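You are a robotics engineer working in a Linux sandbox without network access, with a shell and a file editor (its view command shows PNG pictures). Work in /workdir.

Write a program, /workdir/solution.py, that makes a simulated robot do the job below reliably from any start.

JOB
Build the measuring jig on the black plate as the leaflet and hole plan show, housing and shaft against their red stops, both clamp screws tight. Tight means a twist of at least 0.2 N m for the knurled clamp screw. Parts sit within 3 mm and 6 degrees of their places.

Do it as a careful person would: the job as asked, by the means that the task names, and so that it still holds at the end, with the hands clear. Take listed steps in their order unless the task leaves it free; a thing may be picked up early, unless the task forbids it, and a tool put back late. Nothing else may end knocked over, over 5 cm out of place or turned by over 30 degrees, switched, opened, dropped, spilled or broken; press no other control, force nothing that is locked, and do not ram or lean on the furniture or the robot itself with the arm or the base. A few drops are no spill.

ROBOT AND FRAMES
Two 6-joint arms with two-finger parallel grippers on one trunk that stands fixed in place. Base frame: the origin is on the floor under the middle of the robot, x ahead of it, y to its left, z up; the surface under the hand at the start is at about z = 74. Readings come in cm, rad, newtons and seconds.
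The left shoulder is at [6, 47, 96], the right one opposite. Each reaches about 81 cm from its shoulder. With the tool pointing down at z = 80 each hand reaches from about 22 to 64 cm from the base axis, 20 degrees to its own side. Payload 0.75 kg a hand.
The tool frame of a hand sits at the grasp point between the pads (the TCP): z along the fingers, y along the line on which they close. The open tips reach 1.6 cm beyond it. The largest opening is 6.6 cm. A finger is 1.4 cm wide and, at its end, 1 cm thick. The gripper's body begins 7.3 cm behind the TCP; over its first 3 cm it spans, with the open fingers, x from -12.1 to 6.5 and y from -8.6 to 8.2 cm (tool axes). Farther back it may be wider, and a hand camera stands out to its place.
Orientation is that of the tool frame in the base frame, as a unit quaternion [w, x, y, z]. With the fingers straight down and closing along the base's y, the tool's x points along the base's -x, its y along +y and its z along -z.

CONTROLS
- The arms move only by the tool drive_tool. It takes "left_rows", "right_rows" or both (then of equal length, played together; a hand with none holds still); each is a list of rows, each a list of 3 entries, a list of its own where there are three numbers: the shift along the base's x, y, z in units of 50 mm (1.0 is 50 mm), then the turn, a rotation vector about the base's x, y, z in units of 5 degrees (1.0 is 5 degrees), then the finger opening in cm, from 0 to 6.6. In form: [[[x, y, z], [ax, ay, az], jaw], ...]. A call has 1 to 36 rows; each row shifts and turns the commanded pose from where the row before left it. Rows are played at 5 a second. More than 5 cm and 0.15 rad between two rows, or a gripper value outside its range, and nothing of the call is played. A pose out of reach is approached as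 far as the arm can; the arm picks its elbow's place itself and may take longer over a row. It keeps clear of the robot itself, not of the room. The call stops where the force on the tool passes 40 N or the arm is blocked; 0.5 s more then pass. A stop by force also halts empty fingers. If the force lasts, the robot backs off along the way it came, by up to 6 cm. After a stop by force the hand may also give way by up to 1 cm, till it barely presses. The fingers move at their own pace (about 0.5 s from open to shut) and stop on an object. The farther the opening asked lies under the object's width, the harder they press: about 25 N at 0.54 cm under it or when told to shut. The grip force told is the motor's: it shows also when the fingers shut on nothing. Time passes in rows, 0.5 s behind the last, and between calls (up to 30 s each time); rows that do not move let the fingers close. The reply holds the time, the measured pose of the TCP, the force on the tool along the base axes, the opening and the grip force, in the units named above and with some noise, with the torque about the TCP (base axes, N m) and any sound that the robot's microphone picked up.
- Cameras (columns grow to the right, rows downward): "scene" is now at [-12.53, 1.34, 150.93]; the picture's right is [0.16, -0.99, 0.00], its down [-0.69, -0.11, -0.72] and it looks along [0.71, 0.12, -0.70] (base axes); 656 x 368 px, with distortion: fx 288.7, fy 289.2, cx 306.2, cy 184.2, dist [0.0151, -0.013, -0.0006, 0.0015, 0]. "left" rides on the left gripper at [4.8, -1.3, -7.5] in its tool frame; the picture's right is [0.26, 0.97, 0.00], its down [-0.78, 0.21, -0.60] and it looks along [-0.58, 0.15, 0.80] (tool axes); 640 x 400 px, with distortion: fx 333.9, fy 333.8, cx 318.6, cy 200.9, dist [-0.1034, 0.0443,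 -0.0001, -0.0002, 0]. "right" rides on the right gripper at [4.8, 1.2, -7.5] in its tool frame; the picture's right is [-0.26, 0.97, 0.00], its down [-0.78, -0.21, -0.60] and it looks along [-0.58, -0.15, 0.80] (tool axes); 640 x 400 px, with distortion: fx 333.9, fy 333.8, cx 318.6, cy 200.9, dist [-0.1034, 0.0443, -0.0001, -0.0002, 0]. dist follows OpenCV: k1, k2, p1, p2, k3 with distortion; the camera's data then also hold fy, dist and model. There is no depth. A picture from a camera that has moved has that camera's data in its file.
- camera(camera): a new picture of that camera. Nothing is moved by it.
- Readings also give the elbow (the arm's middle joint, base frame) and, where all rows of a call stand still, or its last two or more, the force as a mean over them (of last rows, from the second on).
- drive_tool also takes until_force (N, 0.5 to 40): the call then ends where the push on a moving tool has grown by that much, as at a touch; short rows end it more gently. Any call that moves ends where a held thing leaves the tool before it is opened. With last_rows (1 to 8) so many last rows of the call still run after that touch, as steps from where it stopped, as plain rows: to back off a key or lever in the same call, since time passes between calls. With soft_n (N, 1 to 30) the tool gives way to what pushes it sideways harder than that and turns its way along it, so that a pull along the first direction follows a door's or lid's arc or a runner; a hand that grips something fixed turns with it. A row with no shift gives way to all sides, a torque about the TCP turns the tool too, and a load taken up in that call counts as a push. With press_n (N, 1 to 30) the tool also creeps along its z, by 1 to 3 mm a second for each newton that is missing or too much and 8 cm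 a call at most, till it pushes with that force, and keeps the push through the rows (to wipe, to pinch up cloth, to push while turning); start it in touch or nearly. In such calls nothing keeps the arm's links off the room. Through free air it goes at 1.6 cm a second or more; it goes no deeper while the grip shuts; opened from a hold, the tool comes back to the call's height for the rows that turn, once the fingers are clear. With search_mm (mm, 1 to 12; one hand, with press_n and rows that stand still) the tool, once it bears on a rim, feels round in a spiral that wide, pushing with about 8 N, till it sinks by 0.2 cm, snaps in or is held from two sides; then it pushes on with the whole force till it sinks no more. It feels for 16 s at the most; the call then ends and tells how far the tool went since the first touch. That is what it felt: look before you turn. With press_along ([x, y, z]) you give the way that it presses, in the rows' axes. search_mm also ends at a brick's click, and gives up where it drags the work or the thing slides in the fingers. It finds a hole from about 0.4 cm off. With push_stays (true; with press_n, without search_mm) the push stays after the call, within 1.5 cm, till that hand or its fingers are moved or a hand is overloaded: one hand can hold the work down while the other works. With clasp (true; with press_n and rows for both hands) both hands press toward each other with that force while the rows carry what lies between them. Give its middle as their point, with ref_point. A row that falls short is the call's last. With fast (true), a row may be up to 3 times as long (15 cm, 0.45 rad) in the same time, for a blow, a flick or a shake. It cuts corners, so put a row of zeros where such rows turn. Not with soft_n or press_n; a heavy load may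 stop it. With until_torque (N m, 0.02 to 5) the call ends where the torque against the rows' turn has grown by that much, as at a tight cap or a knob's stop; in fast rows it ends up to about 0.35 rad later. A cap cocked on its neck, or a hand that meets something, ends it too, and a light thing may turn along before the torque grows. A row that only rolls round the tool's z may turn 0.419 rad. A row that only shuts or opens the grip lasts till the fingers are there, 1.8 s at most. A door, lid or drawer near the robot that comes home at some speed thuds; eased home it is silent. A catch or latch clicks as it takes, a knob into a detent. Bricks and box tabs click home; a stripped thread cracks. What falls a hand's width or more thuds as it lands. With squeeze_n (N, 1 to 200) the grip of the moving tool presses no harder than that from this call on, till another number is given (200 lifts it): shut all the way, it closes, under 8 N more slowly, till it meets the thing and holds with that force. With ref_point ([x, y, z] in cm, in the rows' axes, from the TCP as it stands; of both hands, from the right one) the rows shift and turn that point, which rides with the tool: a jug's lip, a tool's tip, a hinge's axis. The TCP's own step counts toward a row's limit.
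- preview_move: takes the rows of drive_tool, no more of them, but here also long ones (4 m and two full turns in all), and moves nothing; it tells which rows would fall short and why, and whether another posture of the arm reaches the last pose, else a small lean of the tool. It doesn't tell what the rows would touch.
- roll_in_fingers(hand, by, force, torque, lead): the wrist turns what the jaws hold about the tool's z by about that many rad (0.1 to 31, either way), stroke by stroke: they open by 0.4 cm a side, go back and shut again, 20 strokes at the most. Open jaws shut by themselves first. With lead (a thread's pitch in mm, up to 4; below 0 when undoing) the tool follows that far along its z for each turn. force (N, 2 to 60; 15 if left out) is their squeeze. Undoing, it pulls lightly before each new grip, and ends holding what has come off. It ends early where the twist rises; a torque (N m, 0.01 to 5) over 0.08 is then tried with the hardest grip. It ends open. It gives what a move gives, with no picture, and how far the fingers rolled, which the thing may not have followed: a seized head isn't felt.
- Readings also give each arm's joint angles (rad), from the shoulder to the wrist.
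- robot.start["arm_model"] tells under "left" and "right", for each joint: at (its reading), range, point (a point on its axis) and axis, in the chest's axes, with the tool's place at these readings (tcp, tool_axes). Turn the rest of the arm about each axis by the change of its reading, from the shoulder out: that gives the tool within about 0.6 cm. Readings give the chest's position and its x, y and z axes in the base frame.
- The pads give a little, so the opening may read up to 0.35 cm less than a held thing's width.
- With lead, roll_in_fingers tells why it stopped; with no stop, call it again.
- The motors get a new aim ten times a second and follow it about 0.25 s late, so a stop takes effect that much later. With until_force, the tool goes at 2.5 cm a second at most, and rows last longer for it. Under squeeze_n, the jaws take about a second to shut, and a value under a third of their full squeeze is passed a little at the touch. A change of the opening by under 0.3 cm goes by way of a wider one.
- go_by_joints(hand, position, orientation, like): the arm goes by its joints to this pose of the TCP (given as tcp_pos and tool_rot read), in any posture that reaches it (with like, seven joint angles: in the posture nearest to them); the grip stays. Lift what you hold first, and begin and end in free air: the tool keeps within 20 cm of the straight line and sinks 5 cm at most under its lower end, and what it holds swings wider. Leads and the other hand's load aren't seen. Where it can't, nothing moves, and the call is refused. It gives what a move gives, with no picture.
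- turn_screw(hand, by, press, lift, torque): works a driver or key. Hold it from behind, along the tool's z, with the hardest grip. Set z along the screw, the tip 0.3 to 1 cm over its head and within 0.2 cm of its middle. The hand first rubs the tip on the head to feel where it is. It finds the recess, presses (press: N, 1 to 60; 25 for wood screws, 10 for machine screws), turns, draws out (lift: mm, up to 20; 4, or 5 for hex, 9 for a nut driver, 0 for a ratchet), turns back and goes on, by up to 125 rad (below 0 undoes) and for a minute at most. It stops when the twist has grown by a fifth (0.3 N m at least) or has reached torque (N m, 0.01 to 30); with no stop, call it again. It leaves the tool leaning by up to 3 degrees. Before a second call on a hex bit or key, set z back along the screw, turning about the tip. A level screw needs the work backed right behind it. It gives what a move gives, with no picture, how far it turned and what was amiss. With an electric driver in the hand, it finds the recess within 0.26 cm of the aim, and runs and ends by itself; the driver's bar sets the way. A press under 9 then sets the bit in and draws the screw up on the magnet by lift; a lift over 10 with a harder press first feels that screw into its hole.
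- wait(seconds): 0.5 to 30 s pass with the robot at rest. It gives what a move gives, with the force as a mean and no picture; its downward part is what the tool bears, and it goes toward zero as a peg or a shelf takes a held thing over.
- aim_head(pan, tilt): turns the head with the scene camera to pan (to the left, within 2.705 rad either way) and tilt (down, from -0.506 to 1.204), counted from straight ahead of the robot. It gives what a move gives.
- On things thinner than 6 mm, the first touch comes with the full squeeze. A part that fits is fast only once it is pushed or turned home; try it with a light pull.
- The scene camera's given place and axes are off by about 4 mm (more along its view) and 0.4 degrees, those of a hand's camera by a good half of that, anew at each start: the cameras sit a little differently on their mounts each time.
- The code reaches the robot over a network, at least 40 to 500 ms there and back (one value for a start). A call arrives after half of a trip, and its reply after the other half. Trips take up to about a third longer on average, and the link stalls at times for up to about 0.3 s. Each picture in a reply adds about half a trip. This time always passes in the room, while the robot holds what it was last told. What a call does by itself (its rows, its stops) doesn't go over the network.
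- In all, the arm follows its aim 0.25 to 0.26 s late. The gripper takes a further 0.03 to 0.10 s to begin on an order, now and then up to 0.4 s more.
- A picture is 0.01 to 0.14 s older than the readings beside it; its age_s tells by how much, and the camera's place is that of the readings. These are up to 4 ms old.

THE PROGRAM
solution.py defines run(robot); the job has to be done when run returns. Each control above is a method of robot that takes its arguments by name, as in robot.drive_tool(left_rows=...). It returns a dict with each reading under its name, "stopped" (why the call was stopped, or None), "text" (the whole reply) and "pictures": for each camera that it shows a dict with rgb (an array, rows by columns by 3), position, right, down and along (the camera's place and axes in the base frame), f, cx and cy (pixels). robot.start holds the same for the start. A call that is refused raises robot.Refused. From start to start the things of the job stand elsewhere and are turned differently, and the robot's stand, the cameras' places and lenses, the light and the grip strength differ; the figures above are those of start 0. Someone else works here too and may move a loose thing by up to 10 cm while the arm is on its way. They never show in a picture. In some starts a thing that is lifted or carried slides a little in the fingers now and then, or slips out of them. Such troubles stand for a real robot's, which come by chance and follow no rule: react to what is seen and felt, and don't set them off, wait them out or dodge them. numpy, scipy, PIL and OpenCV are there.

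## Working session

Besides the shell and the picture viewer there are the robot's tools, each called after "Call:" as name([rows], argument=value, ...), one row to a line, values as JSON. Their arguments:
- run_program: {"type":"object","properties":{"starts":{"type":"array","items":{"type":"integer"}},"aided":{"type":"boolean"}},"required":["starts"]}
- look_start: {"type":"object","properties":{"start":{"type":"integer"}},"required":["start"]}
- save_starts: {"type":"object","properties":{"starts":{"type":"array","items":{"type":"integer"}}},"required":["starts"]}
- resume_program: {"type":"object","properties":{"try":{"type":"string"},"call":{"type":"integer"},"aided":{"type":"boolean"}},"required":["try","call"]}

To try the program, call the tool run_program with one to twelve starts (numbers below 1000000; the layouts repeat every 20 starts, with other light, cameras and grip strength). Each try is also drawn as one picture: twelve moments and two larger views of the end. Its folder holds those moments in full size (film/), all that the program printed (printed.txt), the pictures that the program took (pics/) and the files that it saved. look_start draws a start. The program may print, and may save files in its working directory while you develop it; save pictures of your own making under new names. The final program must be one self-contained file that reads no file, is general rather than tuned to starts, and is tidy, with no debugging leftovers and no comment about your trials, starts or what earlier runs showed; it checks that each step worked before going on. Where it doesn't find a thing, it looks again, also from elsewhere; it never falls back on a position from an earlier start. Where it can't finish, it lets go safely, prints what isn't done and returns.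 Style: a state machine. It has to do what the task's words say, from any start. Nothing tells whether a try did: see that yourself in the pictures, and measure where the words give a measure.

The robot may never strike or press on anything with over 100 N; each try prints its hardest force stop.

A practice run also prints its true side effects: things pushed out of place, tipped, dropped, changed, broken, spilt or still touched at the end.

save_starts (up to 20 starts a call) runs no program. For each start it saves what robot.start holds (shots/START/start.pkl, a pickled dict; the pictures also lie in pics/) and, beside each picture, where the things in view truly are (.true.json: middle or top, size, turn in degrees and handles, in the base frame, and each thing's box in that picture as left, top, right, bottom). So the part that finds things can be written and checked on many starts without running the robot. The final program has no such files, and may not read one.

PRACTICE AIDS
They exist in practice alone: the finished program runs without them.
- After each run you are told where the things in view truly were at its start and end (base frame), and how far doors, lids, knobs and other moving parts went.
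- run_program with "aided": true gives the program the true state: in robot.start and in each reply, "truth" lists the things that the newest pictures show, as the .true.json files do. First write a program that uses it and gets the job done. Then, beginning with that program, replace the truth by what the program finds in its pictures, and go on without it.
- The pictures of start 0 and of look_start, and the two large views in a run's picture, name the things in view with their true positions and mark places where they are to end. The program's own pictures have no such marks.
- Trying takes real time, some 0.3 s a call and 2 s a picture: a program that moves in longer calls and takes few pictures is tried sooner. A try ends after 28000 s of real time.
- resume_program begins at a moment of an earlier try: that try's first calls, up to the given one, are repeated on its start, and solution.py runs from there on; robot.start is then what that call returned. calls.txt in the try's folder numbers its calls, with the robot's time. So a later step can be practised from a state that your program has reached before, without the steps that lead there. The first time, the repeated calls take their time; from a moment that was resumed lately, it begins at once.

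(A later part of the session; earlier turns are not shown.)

```bash
cd /workdir; cat src/s30_view.py src/s40_scene.py; sed -n '1,/^def fit/p' src/s35_fit.py; cat build.sh lint.py smoke.py
```

```text
# ---------------------------------------------------------------------------------------------
# Pictures, and the plate's ringed holes as the measure for all cameras
# ---------------------------------------------------------------------------------------------

PITCH = 3.0
HOLES = {row + str(column + 1): np.array([(2 - r) * PITCH, (4 - column) * PITCH, 0.0])
         for r, row in enumerate('ABCDE') for column in range(9)}
THREADED = ('B6', 'D4')
PLAIN_HOLES = np.array([at for name, at in HOLES.items() if name not in THREADED])
RING_STEP = 0.04


def sample(image, pixels):
    """The image's values at these (..., 2) sub-pixel places."""
    flat = pixels.reshape(-1, 2).astype(np.float32)
    padded = np.pad(flat, ((0, -len(flat) % 512 + 512), (0, 0))).reshape(-1, 512, 2)
    values = cv2.remap(image, padded, None, cv2.INTER_LINEAR, borderMode=cv2.BORDER_REPLICATE)
    return values.reshape((-1,) + image.shape[2:])[:len(flat)].reshape(pixels.shape[:-1] + image.shape[2:])


def peak_offset(before, at, after):
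    """Where the parabola through three samples peaks, counted from the middle one."""
    return np.clip((before - after) / np.minimum(2 * (before - 2 * at + after), -1e-9), -0.5, 0.5)


class Camera:
    """A lens at a pose in the world."""

    def __init__(self, picture, pose):
        self.pose = pose
        self.size = np.array(picture['rgb'].shape[1::-1])
        self.focal = np.array([picture['f'], picture.get('fy', picture['f'])])
        self.centre = np.array([picture['cx'], picture['cy']])
        self.distortion = np.array(picture.get('dist', np.zeros(5)))

    def pixels(self, points, pose=None):
        pose = self.pose if pose is None else pose
        local = inverse(pose)[:3].astype(points.dtype)
        local = local[:, :3] @ points.reshape(-1, 3).T + local[:, 3:]
        x, y = np.clip(local[:2] / np.maximum(local[2], 1e-3), -4, 4)
        (k1, k2, p1, p2, k3), (fx, fy), (cx, cy) = self.distortion.tolist(), self.focal.tolist(), self.centre.tolist()
        square = np.minimum(x * x + y * y, 2.5)
        scale = 1 + square * (k1 + square * (k2 + square * k3)) + 2 * (p2 * x + p1 * y)
        pixels = np.array([(x * scale + p2 * square) * fx + cx, (y * scale + p1 * square) * fy + cy])
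        return pixels.T.reshape(points.shape[:-1] + (2,))

    def inside(self, pixels, margin=2):
        (width, height), x, y = self.size - 1 - margin, pixels[..., 0], pixels[..., 1]
        return (x >= margin) & (x <= width) & (y >= margin) & (y <= height)

    def rays(self, pixels):
        matrix = np.array([[self.focal[0], 0, self.centre[0]], [0, self.focal[1], self.centre[1]], [0, 0, 1]])
        flat = cv2.undistortPoints(np.array(pixels, float).reshape(-1, 1, 2), matrix, self.distortion)[:, 0]
        return unit(np.c_[flat, np.ones(len(flat))]) @ self.pose[:3, :3].T

    def on_level(self, pixels, height):
        """Where the rays through these pixels come down to this height."""
        rays = self.rays(pixels)
        return place(self.pose) + rays * ((height - self.pose[Z, 3]) / np.minimum(rays[:, Z], -1e-3))[:, None]


def ring_template():
    radius = length(grid(*[np.arange(-18, 19) * RING_STEP] * 2)).reshape(37, 37)
    return cv2.GaussianBlur(np.select([radius < 0.48, radius < 0.64], [0, 1], 0.25).astype(np.float32), (0, 0), 1.3)


RING = ring_template()


def find_rings(view, pose, holes, reach):
    """The holes whose rings show within `reach` of where they should, and their pixels."""
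    half = 18 + int(reach / RING_STEP)
    patch = grid(*[np.arange(-half, half + 1) * RING_STEP] * 2, [0]).reshape(2 * half + 1, 2 * half + 1, 3)
    holes = holes[view.inside(view.pixels(holes, pose), 8) & (unit(place(pose) - holes)[:, Z] > 0.15)]
    found, spots = [], []
    for hole in holes:
        match = cv2.matchTemplate(sample(view.grey, view.pixels(hole + patch, pose)), RING, cv2.TM_CCOEFF_NORMED)
        i, j = np.unravel_index(match.argmax(), match.shape)
        if match[i, j] > 0.7 and 0 < min(i, j) and max(i, j) < len(match) - 1:
            offset = [i + peak_offset(*match[i - 1:i + 2, j]), j + peak_offset(*match[i, j - 1:j + 2])]
            found.append(hole)
            spots.append(hole + np.r_[(np.array(offset) - (half - 18)) * RING_STEP, 0])
    return np.reshape(found, (-1, 3)), view.pixels(np.reshape(spots, (-1, 3)), pose)


def resect(view, pose, points, pixels, spread):
    """The camera pose that shows the points at these pixels, within `spread` (cm, rad) of the
    given one. Also returns the root of the information that the points give, and their misses."""
    def misses(step):
        return (view.pixels(points, nudged(pose, step)) - pixels).ravel() / 0.25

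    fit = least_squares(lambda step: np.r_[misses(step), step / np.repeat(spread, 3)], np.zeros(6),
                        loss='soft_l1', x_scale=[1] * 3 + [0.05] * 3, max_nfev=40)
    return nudged(pose, fit.x), fit.jac[:-6], length(misses(fit.x).reshape(-1, 2)) * 0.25


def guess_from_lattice(view):
    """A first camera pose for an arm that is not calibrated yet: lock on to the lattice of rings,
    then count off the holes by the plate's ends and its two brass rings."""
    step = 2 * RING_STEP
    xs, ys = np.arange(-13, 13, step), np.arange(-19, 19, step)
    pixels = view.pixels(grid(xs, ys, [0])).reshape(len(xs), len(ys), 2)
    match = cv2.matchTemplate(sample(view.grey, pixels), RING[::2, ::2], cv2.TM_CCOEFF_NORMED)
    match *= view.inside(pixels[9:-9, 9:-9], 8)
    i, j = np.nonzero((match > 0.68) & (match == cv2.dilate(match, np.ones((15, 15)))))
    spots = pixels[i + 9, j + 9]
    if len(spots) < 10:
        return None
    pose, seen = view.pose, view.on_level(spots, 0)
    seed = seen[(np.abs(length(seen[:, None] - seen) - PITCH) < 0.5).sum(1).argmax()]
    node = np.round(seed / PITCH) * PITCH
    pose = shift(*(node - seed)) @ pose
    for radius in (5, 7.5, 11, 30):
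        view.pose, given = pose, view.pose
        seen, view.pose = view.on_level(spots, 0), given
        nodes = np.round(seen / PITCH) * PITCH
        near = (length(seen - nodes) < 0.8) & (length(nodes - node) < radius)
        pose = resect(view, pose, nodes[near], spots[near], (2.0, 0.1))[0]
    circle = 0.62 * np.c_[np.cos(np.arange(12) * 30 * DEG), np.sin(np.arange(12) * 30 * DEG), np.zeros(12)]
    choices = []
    for move in grid(np.arange(-2, 3), np.arange(-2, 3), [0]) * PITCH:
        on_plate = (np.abs(nodes[near] + move) < [7, 13, 1]).all(1)
        rings = np.array([HOLES[name] for name in THREADED])[:, None] + circle - move
        colour = np.median(sample(view.rgb, view.pixels(rings, pose)), 1).astype(float)
        brass = ((colour[:, 0] > 1.35 * colour[:, 2] + 10) & (colour[:, 1] > 1.2 * colour[:, 2])).sum()
        choices.append((3 * brass - 2 * (~on_plate).sum(), brass, tuple(move)))
    choices.sort(reverse=True)
    if choices[0][1] == 0 or choices[0][0] < choices[1][0] + 2:
        return None
    return shift(*choices[0][2]) @ pose


def pose_from_rings(view, pose, holes, spread, fewest):
    """Refine a camera pose on the rings; None if too few of them show."""
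    for reach in (0.55, 0.16):
        points, pixels = find_rings(view, pose, holes, reach)
        if len(points) < fewest:
            return None
        pose, root, misses = resect(view, pose, points, pixels, spread)
    return (pose, root, len(points)) if np.median(misses) < 0.5 else None


class Calibration:
    """Fits the arms' errors and the robot's place in the world to all sightings of the plate."""

    def __init__(self, arms, base):
        self.arms, self.first_base, self.sightings = arms, base, []
        self.values = np.zeros(4 + len(arms) * len(ERROR_SPREAD))
        self.spread = np.r_[1.5, 1.5, 0.4, 0.04, np.tile(ERROR_SPREAD, len(arms))]
        self.install()

    def unpack(self, values):
        return shift(*values[:3]) @ turn(Z, values[3]) @ self.first_base, values[4:].reshape(len(self.arms), -1)

    def install(self):
        base, errors = self.unpack(self.values)
        for arm, own in zip(self.arms, errors):
            arm.base, arm.errors, arm.trim = base, own, np.zeros(6)

    def count(self, arm):
        return sum(sighting[0] is arm for sighting in self.sightings)

    def add(self, arm, pose, root):
        covariance = np.linalg.inv(root.T @ root + 1e-3 * np.eye(6)) + np.diag([0.03 ** 2] * 3 + [0.001 ** 2] * 3)
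        self.sightings.append((arm, arm.joints, arm.load, pose, np.linalg.cholesky(np.linalg.inv(covariance)).T))
        groups = [[np.array(column) for column in list(zip(*[s for s in self.sightings if s[0] is one]))[1:]]
                  for one in self.arms]

        def misses(scaled):
            base, errors = self.unpack(scaled * self.spread)
            out = [scaled]
            for one, own, group in zip(self.arms, errors, groups):
                if group:
                    joints, loads, poses, weights = group
                    model = one.foot(base, own) @ forward(joints + one.bending(joints, own, loads)) @ one.lens(own)
                    out.append((weights @ gap(poses, model)[..., None]).ravel())
            return np.concatenate(out)

        self.values = least_squares(misses, self.values / self.spread, loss='soft_l1', f_scale=2.5,
                                    max_nfev=12).x * self.spread
        self.install()


# ---------------------------------------------------------------------------------------------
# Colours, and the large things in the head camera's picture
# ---------------------------------------------------------------------------------------------

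def chroma(view):
    """Logarithms of red and of blue against green, and the brightness."""
    logs = np.log(view.smooth + 8)
    return logs[..., 0] - logs[..., 1], logs[..., 2] - logs[..., 1], view.smooth.mean(-1)


def table_cover(view):
    """How surely each pixel shows the table's teal mat."""
    red, blue, _ = chroma(view)
    return ramp(-red, 0.22, 0.36) * ramp(-np.abs(blue), -0.42, -0.28)


def seen_as(view, image):
    """The function that tells what the image, a map of the view, holds at points in space."""
    return lambda points: sample(image.astype(np.float32), view.pixels(points))


def best_pose(poses, probes):
    """The pose, among or close to these, at which each set of probe points gets most from its function."""
    for step in (None, 0.5, 0.2):
        if step:
            moves = grid(*[np.arange(-3, 4) * step] * 3)
            poses = best @ shift(moves[:, 0], moves[:, 1]) @ turn(Z, moves[:, 2] * 2 * DEG)
        scores = np.ones(len(poses))
        for points, function in probes:
            scores = scores * function(apply(poses, points)).mean(-1)
            keep = np.argsort(-scores)[:len(poses) // 4 + 300]
            poses, scores = poses[keep], scores[keep]
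        best = poses[0]
    return best, scores[0]


def frame_points(half_x, half_y, count):
    """Points round a rectangle."""
    along = np.linspace(-1, 1, count)
    return np.vstack([grid(along, [-1, 1], [0]), grid([-1, 1], along[1:-1], [0])]) * [half_x, half_y, 0]


def poses_on_table(height):
    spots = grid(np.arange(26, 96, 1.5), np.arange(-60, 61, 1.5), np.arange(-30, 31, 5))
    return shift(spots[:, 0], spots[:, 1], height) @ turn(Z, spots[:, 2] * DEG)


def find_plate(view, table_height):
    """The plate's pose in the view's frame: a dark rectangle with the mat around it. None if unsure."""
    mat, brightness = table_cover(view), chroma(view)[2]
    dark = (1 - mat) * ramp(-brightness / np.median(brightness[mat > 0.5]), -1.7, -1.1)
    probes = [(frame_points(10.6, 19, 4) + [-0.6, 0, -1], mat), (grid([-4.5, 1.5, 4.5], np.arange(-10.5, 11, 6), [0]), dark),
              (frame_points(7.6, 15.4, 9), 1 - mat), (frame_points(9.8, 17.8, 9) + [-0.8, 0, 0], mat)]
    pose, score = best_pose(poses_on_table(table_height - TABLE), [(points, seen_as(view, image)) for points, image in probes])
    return pose if score > 0.25 else None


def find_sheets(view, plate):
    """The poses of the leaflet and the hole plan: pale borders that lean back behind the plate."""
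    mat, (red, blue, brightness) = table_cover(view), chroma(view)
    pale = ramp(-np.hypot(red, blue), -0.35, -0.2) * ramp(brightness / np.median(brightness[mat > 0.5]), 0.7, 1.1)
    face = turn(Y, -60 * DEG) @ shift(x=14.85)
    probes = [(grid([-1.6], np.linspace(-19, 19, 7), [0]), mat), (apply(face, frame_points(14.0, 20.2, 7)), pale),
              (apply(face, frame_points(15.9, 22.0, 7)), 1 - pale), (apply(face, grid([-13.8, -9, -3], np.linspace(-19, 19, 7), [0])), 1 - mat)]
    poses, sheets = poses_on_table(plate[Z, 3] + TABLE), []
    poses = poses[poses[:, X, 3] > plate[X, 3] + 6]
    for _ in range(2):
        pose, score = best_pose(poses, [(points, seen_as(view, image)) for points, image in probes])
        if score > 0.25:
            sheets.append(pose)
        poses = poses[length(place(poses) - place(pose)) > 30]
    return sheets


def bare_mat(views):
    """A map of where any of the views shows the mat itself."""
    def cover(spots):
        spots = np.c_[spots, np.full(len(spots), TABLE)]
        return np.max([seen_as(view, table_cover(view))(spots) * view.inside(view.pixels(spots))
                       * (unit(spots - place(view.pose))[:, Z] < -0.35) for view in views], 0)

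    bare = Lookup(cover, [-45, -90], [65, 90], 0.4)
    bare.values = cv2.morphologyEx(bare.values, cv2.MORPH_OPEN, np.ones((3, 3)))
    return bare


def mat_outline(bare, known):
    """Corners (x, y) of the mat, as far as it is known or the map shows it."""
    cover = cv2.morphologyEx(np.uint8(bare.values > 0.5), cv2.MORPH_OPEN, np.ones((5, 5)))
    _, labels, stats, _ = cv2.connectedComponentsWithStats(cover)
    areas = stats[1:, cv2.CC_STAT_AREA]
    points = np.vstack([known, bare.points[np.isin(labels, 1 + np.nonzero(areas > 0.1 * areas.max(initial=0))[0]).ravel()]])
    return points[ConvexHull(points).vertices]


def within(outline, points, margin):
    planes = ConvexHull(outline).equations
    return (planes[:, :2] @ points[:, :2].T + planes[:, 2:]).max(0) < -margin


def settle_sheet(pose, bare):
    """Move a sheet to where the bare mat ends before it and beside it."""
    def rim(offset):
        return np.vstack([grid([-offset], np.linspace(-20, 20, 21), [0]), grid([1, 2, 3, 4], [-21 - offset, 21 + offset], [0])])

    moves = grid(np.arange(-3, 3.1, 0.75), np.arange(-3, 3.1, 0.75), np.arange(-10, 11, 2.5) * DEG)
    probes = [(np.vstack([rim(0.4), rim(1.0)]), lambda points: 0.5 + bare(points)),
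              (np.vstack([rim(-0.4), rim(-1.0)]), lambda points: 1.1 - bare(points))]
    return best_pose(pose @ shift(moves[:, 0], moves[:, 1]) @ turn(Z, moves[:, 2]), probes)[0]


# ---------------------------------------------------------------------------------------------
# Fitting shapes to the edges in pictures
# ---------------------------------------------------------------------------------------------

def ramp(values, low, high):
    return np.clip((values - low) / (high - low), 0, 1)


def hidden(bodies, eye, points, grow=0.05):
    """Which points have one of the (shape, pose) bodies between them and the eye."""
    covered = np.zeros(len(points), bool)
    for shape, pose in bodies:
        local = apply(inverse(pose), np.vstack([eye, points]))
        sight = local[1:] - local[0]
        nearest = np.clip(sight @ (shape.centre - local[0]) / (sight * sight).sum(1), 0, 1)
        near = length(local[0] + nearest[:, None] * sight - shape.centre) < shape.radius + grow
        if near.any():
            covered[near] |= shape.entry(local[0], sight[near], grow) < 1 - (3 * grow + 0.1) / length(sight[near])
    return covered


class View(Camera):
    """A picture; `fingers` are the bodies of the hand that took it, and `slack` is how far (cm) the
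    picture may be out of line with others."""

    def __init__(self, picture, pose, fingers=(), slack=0.04):
        super().__init__(picture, pose)
        self.rgb, self.fingers, self.slack = picture['rgb'], list(fingers), slack
        self.grey = cv2.cvtColor(self.rgb, cv2.COLOR_RGB2GRAY).astype(np.float32)
        self.smooth = cv2.GaussianBlur(self.rgb.astype(np.float32), (0, 0), 0.7)

    def shows(self, points, bodies=(), margin=3):
        seen = self.inside(self.pixels(points), margin)
        seen[seen] = ~(hidden(self.fingers, place(self.pose), points[seen], 0.1)
                       | hidden(bodies, place(self.pose), points[seen]))
        return seen

    def contrast(self, profiles):
        """Strength of the steps along colour profiles; a change of hue counts more than one of shade."""
        mean = profiles.mean(-2, keepdims=True) + 12
        steps = (profiles[..., 2:, :] - profiles[..., :-2, :]) / length(mean)[..., None]
        shade = (steps * unit(mean)).sum(-1)
        return np.sqrt(shade ** 2 + 6 * np.maximum((steps * steps).sum(-1) - shade ** 2, 0))


class HandView(View):
    """A picture from a hand's camera. It follows later changes of the arm's calibration."""

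    def __init__(self, arm):
        self.picture = arm.robot.camera(camera=arm.side)['pictures'][arm.side]
        arm.joints = backward(inverse(arm.shoulder) @ camera_pose(self.picture) @ inverse(arm.mount))
        self.arm, self.joints, self.opening = arm, arm.joints, arm.opening
        super().__init__(self.picture, np.eye(4))
        self.update()

    def update(self):
        self.tool = self.arm.tool(self.joints)
        self.pose, self.fingers = self.tool @ self.arm.lens(), finger_bodies(self.tool, self.opening)


class Edges:
    """The edge points of a posed shape that one view shows."""

    def __init__(self, view, shape, pose, bodies):
        index, across, outline = shape.edges(apply(inverse(pose), place(view.pose)[None])[0])
        seen = view.shows(apply(pose, shape.points[index]), bodies)
        index, self.view, self.outline = index[seen], view, outline[seen]
        self.points, self.across = shape.points[index], across[seen]
        sight = unit(apply(pose, self.points) - place(view.pose))
        self.lengths = shape.lengths[index] * length(np.cross(shape.tangents[index] @ pose[:3, :3].T, sight))
        self.weights = self.lengths * np.where(self.outline, 1.0, 0.5)
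        self.offset = np.zeros(3)

    def search(self, pose, reach):
        """For each point: where it is, the way across, how far that way (cm) the likeliest edge
        lies, that edge's strength from 0 to 1, and the size of a pixel."""
        points, across = apply(pose, self.points) + self.offset, self.across @ pose[:3, :3].T
        pixels = self.view.pixels(points)
        way = (self.view.pixels(points + 0.01 * across) - pixels) / 0.01
        pixel = 1 / np.maximum(length(way), 1e-3)
        way *= pixel[:, None]
        spread = max(reach / np.median(pixel), 1.3)
        steps = np.arange(-int(2 * spread) - 2, int(2 * spread) + 3)
        line = pixels[:, None] + steps[:, None] * way[:, None]
        sideways = way[:, None, ::-1] * [1.5, -1.5]
        profiles = sample(self.view.smooth, np.array([line - sideways, line, line + sideways]))
        strength = self.view.contrast(profiles.mean(0))
        middle = strength[:, 1:-1]
        peaks = (middle >= strength[:, :-2]) & (middle > strength[:, 2:])
        merit = peaks * middle / (middle + 0.15) * np.exp(-0.5 * (steps[2:-2] / spread) ** 2)
        best, rows = merit.argmax(1), np.arange(len(points))
        found = steps[best + 2] + peak_offset(*(strength[rows, best + k] for k in range(3)))
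        return points, across, found * pixel, ramp(middle[rows, best], 0.03, 0.14) * peaks[rows, best], pixel


def fit(shape, pose, views, spread, bodies=(), reaches=(0.3, 0.2, 0.12, 0.07, 0.05), prior=None, pivot=None):
#!/bin/bash
# usage: build.sh [extra files in src without .py]
cd /workdir/src; cat s[0-9]*.py $(for f in "$@"; do echo $f.py; done) > ../solution.py; cd ..; python3 lint.py
import dis,builtins,sys,ast
src=open('/workdir/solution.py').read(); code=compile(src,'solution.py','exec'); ns={}; exec(code,ns)
used=set()
def walk(c):
    for i in dis.get_instructions(c):
        if i.opname in('LOAD_GLOBAL','LOAD_NAME'):
            used.add(i.argval)
            if i.opname=='LOAD_GLOBAL' and i.argval not in ns and not hasattr(builtins,i.argval): print('UNDEFINED',i.argval,'in',c.co_name)
    for k in c.co_consts:
        if hasattr(k,'co_code'): walk(k)
walk(code)
T=ast.parse(src); stored={n.attr for n in ast.walk(T) if isinstance(n,ast.Attribute) and isinstance(n.ctx,ast.Store)}|{n.name for n in ast.walk(T) if isinstance(n,ast.FunctionDef)}|{t.id for c in ast.walk(T) if isinstance(c,ast.ClassDef) for n in c.body if isinstance(n,(ast.Assign,ast.AnnAssign)) for t in ast.walk(n) if isinstance(t,ast.Name)}
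for n in ast.walk(T):
    if isinstance(n,ast.Attribute) and isinstance(n.value,ast.Name) and n.value.id in('self','arm','cell','part','kind','thing','view','job') and n.attr not in stored: print('UNKNOWN ATTR',n.value.id,n.attr,n.lineno)
if len(sys.argv)>1:
    attrs={n.attr for n in ast.walk(T) if isinstance(n,ast.Attribute) and isinstance(n.ctx,ast.Load)}
    print('unused',[k for k in ns if k not in used and not k.startswith('__')],[k for k in stored if k not in attrs and k not in used and not k.startswith('__')])
# offline smoke test of the execution with ideal joints and "perfect" perception
import os,sys; os.makedirs('/tmp/sm',exist_ok=True)
from tp import *
import dv
os.chdir('/tmp/sm'); os.system('rm -rf /tmp/sm/*')
G=dv.__dict__; exec(open('/workdir/src/xh.py').read(),G); G['_fit']=lambda shape,pose,views,*a,**k:(pose,.9,10.)
G['PROBE']=True
os.chdir('/workdir'); c=load(int(sys.argv[1])); os.chdir('/tmp/sm')
w=G['Wire'](c.robot); job=Job(w); job.cell=c; c.robot=w; job.foreman.cell=job.worker.cell=c
for a in c.arms: a.robot=w
for a in c.arms: w.r.cmd[a.side]=a.shoulder@forward(a.aim)
fk=w.r; dt=fk.drive_tool
def drive(**kw):
    out=dt(**kw)
    for a in c.arms:
        shut=out[a.side+'_opening']==0
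        if shut: out[a.side+'_opening']=job.worker.width-.14
        out[a.side+'_grip_force']=0; out[a.side+'_moment']=[0,0,.5 if shut and any(t.kind is SCREWS and t.seat and not t.tight and t.pose[2,3]<4.3 for t in c.things) else 0]
    return out
fk.drive_tool=drive
pr=Arm.press
Arm.press=lambda s,p,t,w=0,e=0:(s.edge(p,t),0.)[1]
if len(sys.argv)>2: JIG[:]=[JIG[k] for k in eval(sys.argv[2])]
job.run(job.choose); print(fk.calls,fk.rows)
import resource; print('peak MB',resource.getrusage(0).ru_maxrss//1024)
```

```bash
cd /workdir && ls && wc -l src/*.py && cat build.sh && cat src/s60_work.py
```

```text
C5.pkl
C6.pkl
a.py
a.sh
a.txt
a16.txt
a17.txt
a6.txt
b.txt
build.sh
calib.py
dv.py
e1.py
fake.py
fx.py
kin.py
lay.py
lg.sh
lint.py
map.py
old
old5.py
pics
pl0.py
pl1.py
q.py
runs
sb.sh
shots
show.py
sight.pkl
sk.py
smoke.py
solution.py
src
src_ctx10
src_ctx11
src_ctx12
src_ctx4
src_ctx5
src_ctx8
src_ctx9
st.sh
start0
sub.py
t.py
t2.py
t3.py
t4.py
things0.pkl
things1.pkl
things10.pkl
things11.pkl
things12.pkl
things16.pkl
things17.pkl
things18.pkl
things2.pkl
things3.pkl
things6.pkl
things7.pkl
things8.pkl
tp.py
tq.py
ts.py
tune.py
tune2.py
tw.py
tw.sh
v
v.png
    17 src/dev_log.py
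   171 src/s10_geometry.py
   177 src/s15_shapes.py
   248 src/s20_arm.py
   183 src/s30_view.py
   130 src/s35_fit.py
   111 src/s40_scene.py
   149 src/s42_kinds.py
   256 src/s45_find.py
   300 src/s50_cell.py
   355 src/s55_plan.py
   392 src/s60_work.py
   221 src/s70_job.py
    13 src/x10.py
    19 src/x12.py
    33 src/x6.py
    21 src/x7.py
    28 src/x78.py
     6 src/x8.py
    15 src/x9.py
    55 src/x_common.py
   102 src/xh.py
     1 src/xs.py
    56 src/xt.py
  3059 total
#!/bin/bash
# usage: build.sh [extra files in src without .py]
cd /workdir/src; cat s[0-9]*.py $(for f in "$@"; do echo $f.py; done) > ../solution.py; cd ..; python3 lint.py


# ---------------------------------------------------------------------------------------------
# Hand work, with a look before and after each step
# ---------------------------------------------------------------------------------------------

TIGHT, DRY_STROKES = 0.2, 2
SEEKS = [(0.12, 0, WAG), (0.22, 0, WAG), (0.12, -0.15, 1.4 * WAG), (0.3, 0, 1.4 * WAG), (0.12, 0.15, 1.8 * WAG),
         (0.22, -0.15, 1.8 * WAG), (0.03, 0, 1.8 * WAG)]
MOST_MENDINGS = 5


def squared(shape, pose):
    """The pose leaned about the shape's middle till its most upright axis is plumb."""
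    axis = pose[:3, np.abs(pose[Z, :3]).argmax()]
    return nudged(pose @ shift(*shape.centre), np.r_[0, 0, 0, np.cross(axis * np.sign(axis[Z]), UP)]) @ shift(*-shape.centre)


class Worker:
    """Carries out moves. `width` is how wide the thing in the hand is between the fingers."""

    def __init__(self, cell):
        self.cell, self.width = cell, 0.0

    def approach(self, arm, tool, opening):
        """Bring the hand down to this pose from the free air above it."""
        arm.trim = np.zeros(6)
        lowest = apply(tool, self.cell.outline(arm)[0])[:, Z].min()
        self.cell.travel(arm, arm.joints_for(moved(tool, max(SKY - 0.5 - lowest, 0) * UP)))
        if opening != arm.jaw:
            arm.set_jaw(opening)
        arm.slide(tool, 1.5)

    def trimmed(self, view):
        """The view; where it shows the plate's rings, they set it and its arm right."""
        arm = view.arm
        if arm.held:
            arm.held.pose = view.tool @ arm.grip
        holes = PLAIN_HOLES[~hidden(self.cell.bodies(), place(view.pose), PLAIN_HOLES)]
        found = pose_from_rings(view, view.pose, holes, (0.12, 0.003), 2)
        if found is not None:
            foot = inverse(arm.foot(arm.base, arm.errors))
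            LOG('   trim', found[2], gap(view.pose, found[0]) * [10, 10, 10, 57, 57, 57])
            arm.trim = arm.trim + backward(foot @ found[0] @ inverse(arm.lens())) - backward(foot @ view.tool)
            view.update()
        else:
            LOG('   no rings', len(holes))
        return view

    def locate(self, thing, views, reaches=WIDE_REACHES):
        """Set the thing's pose to what the views show, plumb unless it clearly leans. A thing that is
        not there is forgotten."""
        kind, shape, pose, bodies = thing.kind, thing.shape, thing.pose, self.cell.bodies(thing)

        def attempt(start, lean):
            found, support, extent = fit(shape, start, views, (0.5, 0.5, 0.12, lean, lean, 0.15), bodies, reaches)
            return support * extent / (extent + 0.7) + 0.04 * (lean < 0.01), kind.levelled(found)

        starts = [kind.levelled(pose)]
        if kind is SCREWS and pose[Z, Z] > 0.9:
            starts += list(pose @ TOPPLING)
        elif len(views) == 2 and (kind.spigot or kind is STRAPS):
            middle = shift(*kind.filling.mean(0))
            starts.append(starts[0] @ middle @ turn(Y if kind.spigot else Z, np.pi) @ inverse(middle))
        for guesses in (starts, [moved(start, jump) for start in starts[:2] for jump in 0.8 * grid([-1, 1], [-1, 1], [0])]):
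            fits = [attempt(guess, 0.05) for guess in guesses]
            fits += [attempt(squared(shape, start), 0.003) for start in (starts[0], max(fits, key=first)[1])
                     if np.abs(start[Z, :3]).max() > np.cos(0.1)]
            merit, found = max(fits, key=first)
            LOG('   locate', ['%.2f' % one[0] for one in fits], gap(pose, kind.nearest_twin(found, pose)) * [10, 10, 10, 57, 57, 57], place(found))
            if merit > SURE:
                thing.pose = kind.nearest_twin(found, pose)
                return
        self.cell.forget(thing)
        raise Setback('the %s is not where it was' % kind.name)

    def take(self, move):
        """Close in on the thing, looking at it on the way, and grip it."""
        thing, arm, self.width = move.thing, move.arm, move.width
        thing.pose = thing.kind.nearest_twin(thing.pose, move.tool @ inverse(move.hold))
        hold, pad, views = inverse(thing.pose) @ move.tool, shift(*PAD), []

        def goal():
            tool = thing.pose @ hold
            return tool if within_limits(arm.joints_for(tool), -0.005) else moved(move.tool, gap(move.tool @ pad, tool @ pad)[:3])

        self.approach(arm, backed_off(move.tool, 5), min(move.width + JAW_ROOM, FULL_OPENING))
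        for distance in (2.2, 0.35):
            views.append(HandView(arm))
            self.locate(thing, views)
            if (np.abs(gap(move.tool, thing.pose @ hold)) > np.repeat([0.7, 0.14], 3)).any():
                raise Setback('the %s has shifted' % thing.kind.name)
            with self.cell.trying(move.tool):
                arm.slide(backed_off(goal(), distance), 0.8)
        with self.cell.trying(move.tool):
            for allowed in (0.25, 0.6):
                arm.settle(pad, goal() @ pad, across=0.1)
                self.locate(thing, views + [HandView(arm)], WIDE_REACHES[3:])
                off = gap(pad, inverse(arm.tool()) @ thing.pose @ move.hold @ pad) * [1, 0, 1, 0, 1, 0]
                LOG('   off', off * [10, 10, 10, 57, 57, 57])
                if length(off[:3]) < allowed:
                    break
            else:
                raise Setback('the fingers do not get to the %s' % thing.kind.name)
            arm.set_jaw(0.0, 5)
            LOG('   grip', off * [10, 10, 10, 57, 57, 57], arm.opening, move.width, arm.reply[arm.side + '_grip_force'])
            arm.held, arm.grip = thing, nudged(pad, off) @ inverse(move.hold @ pad)
            self.width = max(arm.opening, 0.7) if move.rough else move.width
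            self.feel(arm)

    def lift(self, arm):
        """Draw what the hand has gripped out of any hole that it stands in."""
        arm.load, start = arm.held.kind.mass, arm.tool() @ arm.grip
        way = start[:3, Z] if start[Z, Z] > 0.9 else UP
        arm.hoist(arm.grip, moved(start, (arm.held.kind.spigot + 0.6) * way), way)
        self.feel(arm)

    def holds(self, arm):
        """Whether the fingers have a proper hold. A thing that has slipped out of them, or that they
        have gripped badly and not lifted, is given up and forgotten."""
        if -0.5 < arm.opening - self.width < 0.35:
            return True
        if arm.opening > 0.3 and arm.load:
            self.width = arm.opening
        else:
            arm.held.pose = arm.tool() @ arm.grip
            self.cell.forget(arm.held)
            self.open(arm)
        return False

    def feel(self, arm):
        name = arm.held.kind.name
        if not self.holds(arm):
            raise Setback('the fingers have no proper hold of the %s' % name)

    def open(self, arm, room=JAW_ROOM):
        arm.held, arm.load = None, 0.0
        arm.set_jaw(min(self.width + room, FULL_OPENING), 4)

    def check_grip(self, arm, spread=1.0):
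        """See how the hand lies to the plate, and how the thing lies in the hand."""
        self.feel(arm)
        shape, view = arm.held.shape, self.trimmed(HandView(arm))
        own = [View(view.picture, arm.lens(), finger_bodies(np.eye(4), arm.opening), 0.003)]
        pivot, down = apply(inverse(arm.grip), PAD[None])[0], -view.tool[Z, :3] * [1, 0, 1]
        best = fit(shape, arm.grip, own, spread * np.array([0.07, 0.12, 0.07, 0.015, 0.025, 0.015]), pivot=pivot)
        initial = best
        if best[1] < 0.75:
            starts = [shift(*PAD + slid * down) @ turn(Y, angle) @ shift(*-PAD) @ arm.grip
                      for slid in (0, 0.35, 0.7) for angle in (0, -0.15, 0.15, -0.35, 0.35)]
            other = max((fit(shape, start, own, (0.25, 0.08, 0.25, 0.015, 0.12, 0.015), pivot=pivot) for start in starts),
                        key=lambda one: one[1] * one[2] / (one[2] + 0.5))
            best = other if other[1] > best[1] + 0.1 else best
        LOG('   in hand %.2f %.2f %.1f' % (initial[1], best[1], best[2]), gap(arm.grip @ shift(*pivot), best[0] @ shift(*pivot)) * [10, 10, 10, 57, 57, 57], arm.opening)
        if best[1] > 0.45:
            arm.grip = best[0]
        arm.held.pose = view.tool @ arm.grip
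        return view

    def strap_offset(self, seat, view):
        """For a screw's seat: how far the hole in its strap lies from the thread."""
        strap = next(thing for thing in self.cell.things if thing.kind is STRAPS and thing.seat and thing.seat.name == seat.name)
        pose, support, extent = self.in_seat(strap, strap.seat, [view])
        LOG('   strap %.2f %.1f' % (support, extent), strap.seat.miss(pose) * [10, 10, 10, 57, 57, 57])
        if extent > 4:
            if support < 0.45 or length(strap.seat.miss(pose)[:3]) > 0.4:
                raise Setback('the strap at %s has shifted' % seat.name)
            strap.pose = pose
        return strap.seat.miss(strap.pose)[:3] * [1, 1, 0]

    def insert(self, arm, seat, stance, view):
        """Feel the thing's tip into its hole, or its hole on to the pin. A screw is left just above its thread."""
        target, screw = stance @ seat.tip, seat.kind is SCREWS
        for pattern in SEEKS:
            point = arm.grip @ seat.tip
            mouth = moved(target, seat.depth * UP + (self.strap_offset(seat, view) if screw else 0))
            if arm.seek(point, mouth, *pattern):
                height = arm.press(point, target, WAG / 2, 0.4 if screw else -0.6)
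                LOG('   pressed %.2f' % height, gap(target, arm.tool() @ point) * [10, 10, 10, 57, 57, 57])
                if height < (0.4 if screw else 0.3) and length(gap(target, arm.tool() @ point)[:2]) < 0.42:
                    return arm.settle(point, moved(target, 0.15 * UP), 0.07, 0.15, 5) if screw else arm.relax()
            else:
                LOG('   missed')
            arm.hoist(point, moved(mouth, 0.4 * UP))
            view = self.check_grip(arm, 0.6)
        raise Setback('the %s does not go in at %s' % (seat.kind.name, seat.name))

    def lay(self, arm, seat, stance):
        """Set the thing down, a little short of its stops if it has any."""
        if seat.push.any():
            arm.slide(moved(stance, 0.7 * UP - 0.45 * seat.push) @ inverse(arm.grip))
            self.check_grip(arm, 0.5)
        height = arm.press(arm.grip @ seat.tip, moved(stance @ seat.tip, -0.2 * seat.push))
        LOG('   laid %.2f' % height, gap(stance, arm.tool() @ arm.grip) * [10, 10, 10, 57, 57, 57])
        arm.relax()

    def push_home(self, arm, seat):
        """Slide the gripped thing against the stops of its seat. Arm and pads give, so the camera tells how
        far it has got; while it sticks, the aim runs ahead."""
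        lead, before = np.zeros(6), np.zeros(6)
        for _ in range(16):
            view = self.trimmed(HandView(arm))
            pose, support, _ = self.in_seat(arm.held, seat, [view])
            if support > SURE:
                arm.grip = inverse(view.tool) @ pose
            pose = view.tool @ arm.grip
            LOG('   pushed %.2f' % support, seat.gaps(pose) * 10, lead * [10, 10, 10, 57, 57, 57])
            if (np.abs(seat.gaps(pose) + STOP_LEAN) < 0.06).all():
                break
            miss = (seat.miss(pose) - np.r_[STOP_LEAN * seat.push, 0, 0, 0]) * np.r_[seat.push, 0, 0, len(seat.stops) > 1]
            sticks = (miss * before > 0) & (np.abs(miss) > 0.7 * np.abs(before))
            lead, before = np.where(sticks, lead - 0.6 * miss, 0.5 * lead * (miss * before > 0)), miss
            arm.edge(arm.grip, nudged(pose, np.clip(lead, -0.25, 0.25) - np.clip(0.7 * miss, -0.15, 0.15)), False, False)

    def put(self, arm, seat, stance):
        thing, planned = arm.held, arm.grip
        above = moved(stance, (seat.depth + seat.hover) * UP - 0.45 * seat.push)
        self.approach(arm, above @ inverse(arm.grip), 0.0)
        view = self.check_grip(arm)
        reached = within_limits(arm.joints_for(stance @ inverse(arm.grip)), -0.005)
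        if not reached or (np.abs(gap(planned, arm.grip)) > np.repeat([0.5, 0.12], 3)).any():
            stance = Planner(self.cell, thing).stance(arm, inverse(arm.grip), self.width, seat)
            if stance is None:
                raise Setback('the %s has slid too far in the fingers' % thing.kind.name)
            return self.put(arm, seat, stance)
        with self.cell.trying(stance @ inverse(arm.grip)):
            if seat.depth:
                self.insert(arm, seat, stance, view)
            else:
                self.lay(arm, seat, stance)
        if seat.stops:
            self.push_home(arm, seat)
        self.release(arm, seat)

    def shove(self, move):
        """Bring a thing that lies nearly right against its stops, without lifting it."""
        move.thing.mendings += 1
        self.take(move)
        self.push_home(move.arm, move.seat)
        self.release(move.arm, move.seat)

    def release(self, arm, seat):
        """Let go, and note where the thing has come to be and whether that is its place in the jig."""
        thing = arm.held
        thing.pose = arm.tool() @ arm.grip
        self.open(arm, Planner(self.cell, thing).jaw_room(arm.tool(), self.width) if seat in JIG else JAW_ROOM)
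        arm.slide(backed_off(arm.tool(), 4.5), 0.8)
        views = [self.trimmed(HandView(arm))]
        if seat in JIG:
            pose, support, extent = self.in_seat(thing, seat, views)
            LOG('   confirm %.2f %.1f' % (support, extent), seat.miss(pose) * [10, 10, 10, 57, 57, 57], seat.gaps(pose) * 10)
            if support > SURE and seat.takes(pose, 0.2 * (thing.kind is SCREWS or thing.mendings >= MOST_MENDINGS)):
                thing.pose, thing.seat, thing.mishaps = pose, seat, 0
                return
        self.locate(thing, views)
        if seat in JIG:
            raise Setback('the %s is not well seated at %s' % (thing.kind.name, seat.name))

    def in_seat(self, thing, seat, views):
        """Fit a thing that should be in this seat, free to move the way that the seat lets it."""
        starts, pivot = [thing.kind.nearest_twin(seat.pose, thing.pose)], None
        if thing.kind is SCREWS:
            spread = (0.2, 0.2, 0.06, 0.03, 0.03, 0.1)
        elif thing.kind.spigot:
            spread, pivot = (0.02, 0.02, 0.03, 0.05, 0.05, 0.1) if thing.seat else (0.03, 0.03, 0.3, 0.02, 0.02, 0.1), (0, 0, -1)
        else:
            spread = (0.3, 0.3, 0.03, 0.01, 0.01, 0.1)
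            starts.append(moved(starts[0], gap(starts[0], thing.pose)[:3] * [1, 1, 0]))
        fits = [fit(thing.shape, start, views, spread, self.cell.bodies(thing), pivot=pivot) for start in starts]
        return max(fits, key=lambda one: one[1])

    def inspect(self, settled):
        """Look over the jig from several sides. Returns the things that are out of place, and the views.
        Things that can still be put right are judged more strictly than the `settled` ones."""
        cell, wrong = self.cell, []
        things = [thing for thing in cell.things if thing.seat and thing.kind is not SCREWS]
        cell.views = []
        plan = cell.plan_views(np.array([thing.middle() for thing in things]), 3, distance=21)
        views = [self.trimmed(cell.look_from(arm, joints)) for arm, joints in plan]
        for thing in things:
            covered = heights(cell.bodies(thing), place(thing.pose)[None, :2])[0] > thing.middle()[Z]
            pose, support, extent = self.in_seat(thing, thing.seat, views)
            LOG('   inspect', thing.kind.name, thing.seat.name, covered, '%.2f %.1f' % (support, extent), thing.seat.miss(pose) * [10, 10, 10, 57, 57, 57], thing.seat.gaps(pose) * 10)
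            if extent > 5 and not (covered and thing.kind.spigot):
                thing.pose = pose if support > 0.45 else thing.pose
                if support < 0.45 or not thing.seat.takes(pose, 0.08 if thing in settled else 0.04):
                    wrong.append(thing)
        for thing, stop in itertools.product(things, things):
            if stop.seat.name in thing.seat.stops and thing not in wrong and stop not in wrong:
                apart = distance_to([(thing.shape, thing.pose)], apply(stop.pose, np.array([2.3 * UP]))).min() - 0.6
                LOG('   apart', stop.seat.name, '%.2f' % apart)
                wrong += [stop] * bool(apart > 0.15)
        return wrong, views

    def let_go(self, arm):
        """Put down what the hand holds, wherever it can."""
        self.cell.rise(arm)
        planner, held = Planner(self.cell, arm.held), (arm, inverse(arm.grip), self.width)
        found = (planner.way_out(*held, planner.on_mat(arm.held.kind.lies))
                 or planner.way_out(*held, planner.on_mat([arm.tool() @ arm.grip])))
        if found is None:
            raise Setback('there is no room to put the %s down' % arm.held.kind.name)
        self.put(arm, *found)

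    def sweep(self, move):
        arm, thing = move.arm, move.thing
        self.approach(arm, moved(move.start, 3 * UP), 0.0)
        arm.slide(moved(move.start, 0.4 * UP))
        arm.settle(shift(*PAD), move.start @ shift(*PAD), 0.15)
        thing.pose = moved(thing.pose, (place(move.end) - place(move.start)) / 2)
        self.cell.forget(thing)
        arm.slide(move.end, 0.4, learn=False)
        arm.slide(moved(move.end, 0.5 * unit(place(move.start) - place(move.end)) + 0.5 * UP))

    def drop(self, arm):
        """As a last resort: lower what the hand holds on to whatever is under it, and let go."""
        skin = apply(arm.tool() @ arm.grip, arm.held.shape.skin)
        arm.slide(moved(arm.tool(), -(skin[:, Z] - heights(self.cell.bodies(arm.held), skin[:, :2])).min() * UP), learn=False)
        self.open(arm)

    def sight_screw(self, arm, screw):
        """See how far down the screw has gone."""
        view, start = self.trimmed(HandView(arm)), shift(*HOLES[screw.seat.name]) @ shift(z=screw.pose[Z, 3])
        pose, support, _ = fit(SCREW, start, [view], (0.05, 0.05, 0.15, 0.02, 0.02, 0.01), self.cell.bodies(screw))
        LOG('   screw %.2f' % support, place(pose), 'expected %.2f' % screw.pose[Z, 3], np.arccos(pose[2, 2]) / DEG)
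        if support < 0.45:
            self.cell.forget(screw)
            raise Setback('the screw is no longer in its hole')
        screw.pose = moved(start, gap(start, pose)[Z] * UP)

    def stroke(self, arm, screw, holds, dry):
        """Grip the screw's head, unless the stroke is to be dry, and turn through these holds. Returns
        the twist that the wrist reads at the end."""
        pad, axis = shift(*PAD), shift(*HOLES[screw.seat.name])
        levels = screw.pose[Z, 3] - (not dry) * THREAD_PITCH * ARC_STEP * np.arange(len(holds)) / (2 * np.pi)
        tools = axis @ shift(z=np.maximum(levels, SCREW_SEATED)) @ holds
        arm.settle(pad, tools[0] @ pad, 0.1, 0.15, 5)
        if not dry:
            arm.set_jaw(0.0, 5)
        played = arm.follow(arm.joints_for(moved(tools, -0.1 * UP)), learn=False)
        twist = arm.tool()[:3, Z] @ arm.reply[arm.side + '_moment'] / arm.tool()[Z, Z]
        LOG('   stroke', arm.opening, 'twist %.2f' % twist, arm.reply[arm.side + '_moment'], arm.reply[arm.side + '_ft_force'], gap(tools[-1] @ pad, arm.tool() @ pad) * [10, 10, 10, 57, 57, 57])
        screw.pose = axis @ shift(z=max(levels[-1], SCREW_SEATED))
        arm.relax()
        arm.set_jaw(SCREWS.widths[0] + JAW_ROOM, 3)
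        if not played:
            raise Setback('the stroke round the screw was cut short')
        return twist

    def strokes(self, screw, longest, dry=0):
        """Stroke after stroke round the screw's head, the first few of them dry, with a look now and then.
        Yields the turns made so far and the latest twist; the fingers are open then."""
        arm, holds = Planner(self.cell, screw).arc(longest)
        turns = (len(holds) - 1) * ARC_STEP / (2 * np.pi)
        LOG('  arc', arm.side, turns * 360, np.arccos(min(1, -holds[0, 2, 2])) / DEG, holds[0, 2, 0])
        self.approach(arm, backed_off(shift(*place(screw.pose)) @ holds[0], 2), SCREWS.widths[0] + JAW_ROOM)
        self.sight_screw(arm, screw)
        arm.slide(screw.pose @ holds[0])
        for count in itertools.count(1 - dry):
            twist = self.stroke(arm, screw, holds, count < 1)
            if count % 3 == 0:
                self.sight_screw(arm, screw)
            yield max(count, 0) * turns, twist
            arm.find_aim()
            arm.insist(arm.follow(arm.joints_for(moved(screw.pose @ holds[::-1], 0.1 * UP))))

    def run_down(self, screw):
        """Turn the screw in long strokes till it is nearly down."""
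        for turns, _ in self.strokes(screw, 150 * DEG):
            if screw.pose[Z, 3] < SCREW_NEARLY_DOWN:
                return
            if turns > 2.6 and screw.pose[Z, 3] > SCREW_STANDING - 0.1:
                screw.seat = None
                raise Setback('the thread does not take the screw')
            if turns > 7:
                raise Setback('the screw does not go down')

    def tighten(self, screw):
        """Turn the screw in short strokes at the hardest grip till the fingers slip round its head. The twist
        beyond that of the wrist's own friction shows this. It reads low once the pads have relaxed, so a
        lesser one counts if it lasts for a whole turn after the thread has run out."""
        twists, thread = [], max(screw.pose[Z, 3] - SCREW_SEATED, 0) / THREAD_PITCH
        for turns, twist in self.strokes(screw, 45 * DEG, DRY_STROKES):
            twists.append(twist)
            beyond = np.array(twists[DRY_STROKES:]) - np.mean(twists[:DRY_STROKES])
            firm = len(beyond) >= 4 and beyond[-4:].mean() > TIGHT and beyond[-4:].min() > 0.7 * TIGHT
            lasting = turns > thread + 1.2 and beyond[-8:].mean() > 0.5 * TIGHT
            if (firm or lasting) and screw.pose[Z, 3] < SCREW_NEARLY_DOWN:
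                screw.tight = True
                return
            if turns > thread + 2.5:
                raise Setback('the screw does not tighten')
```

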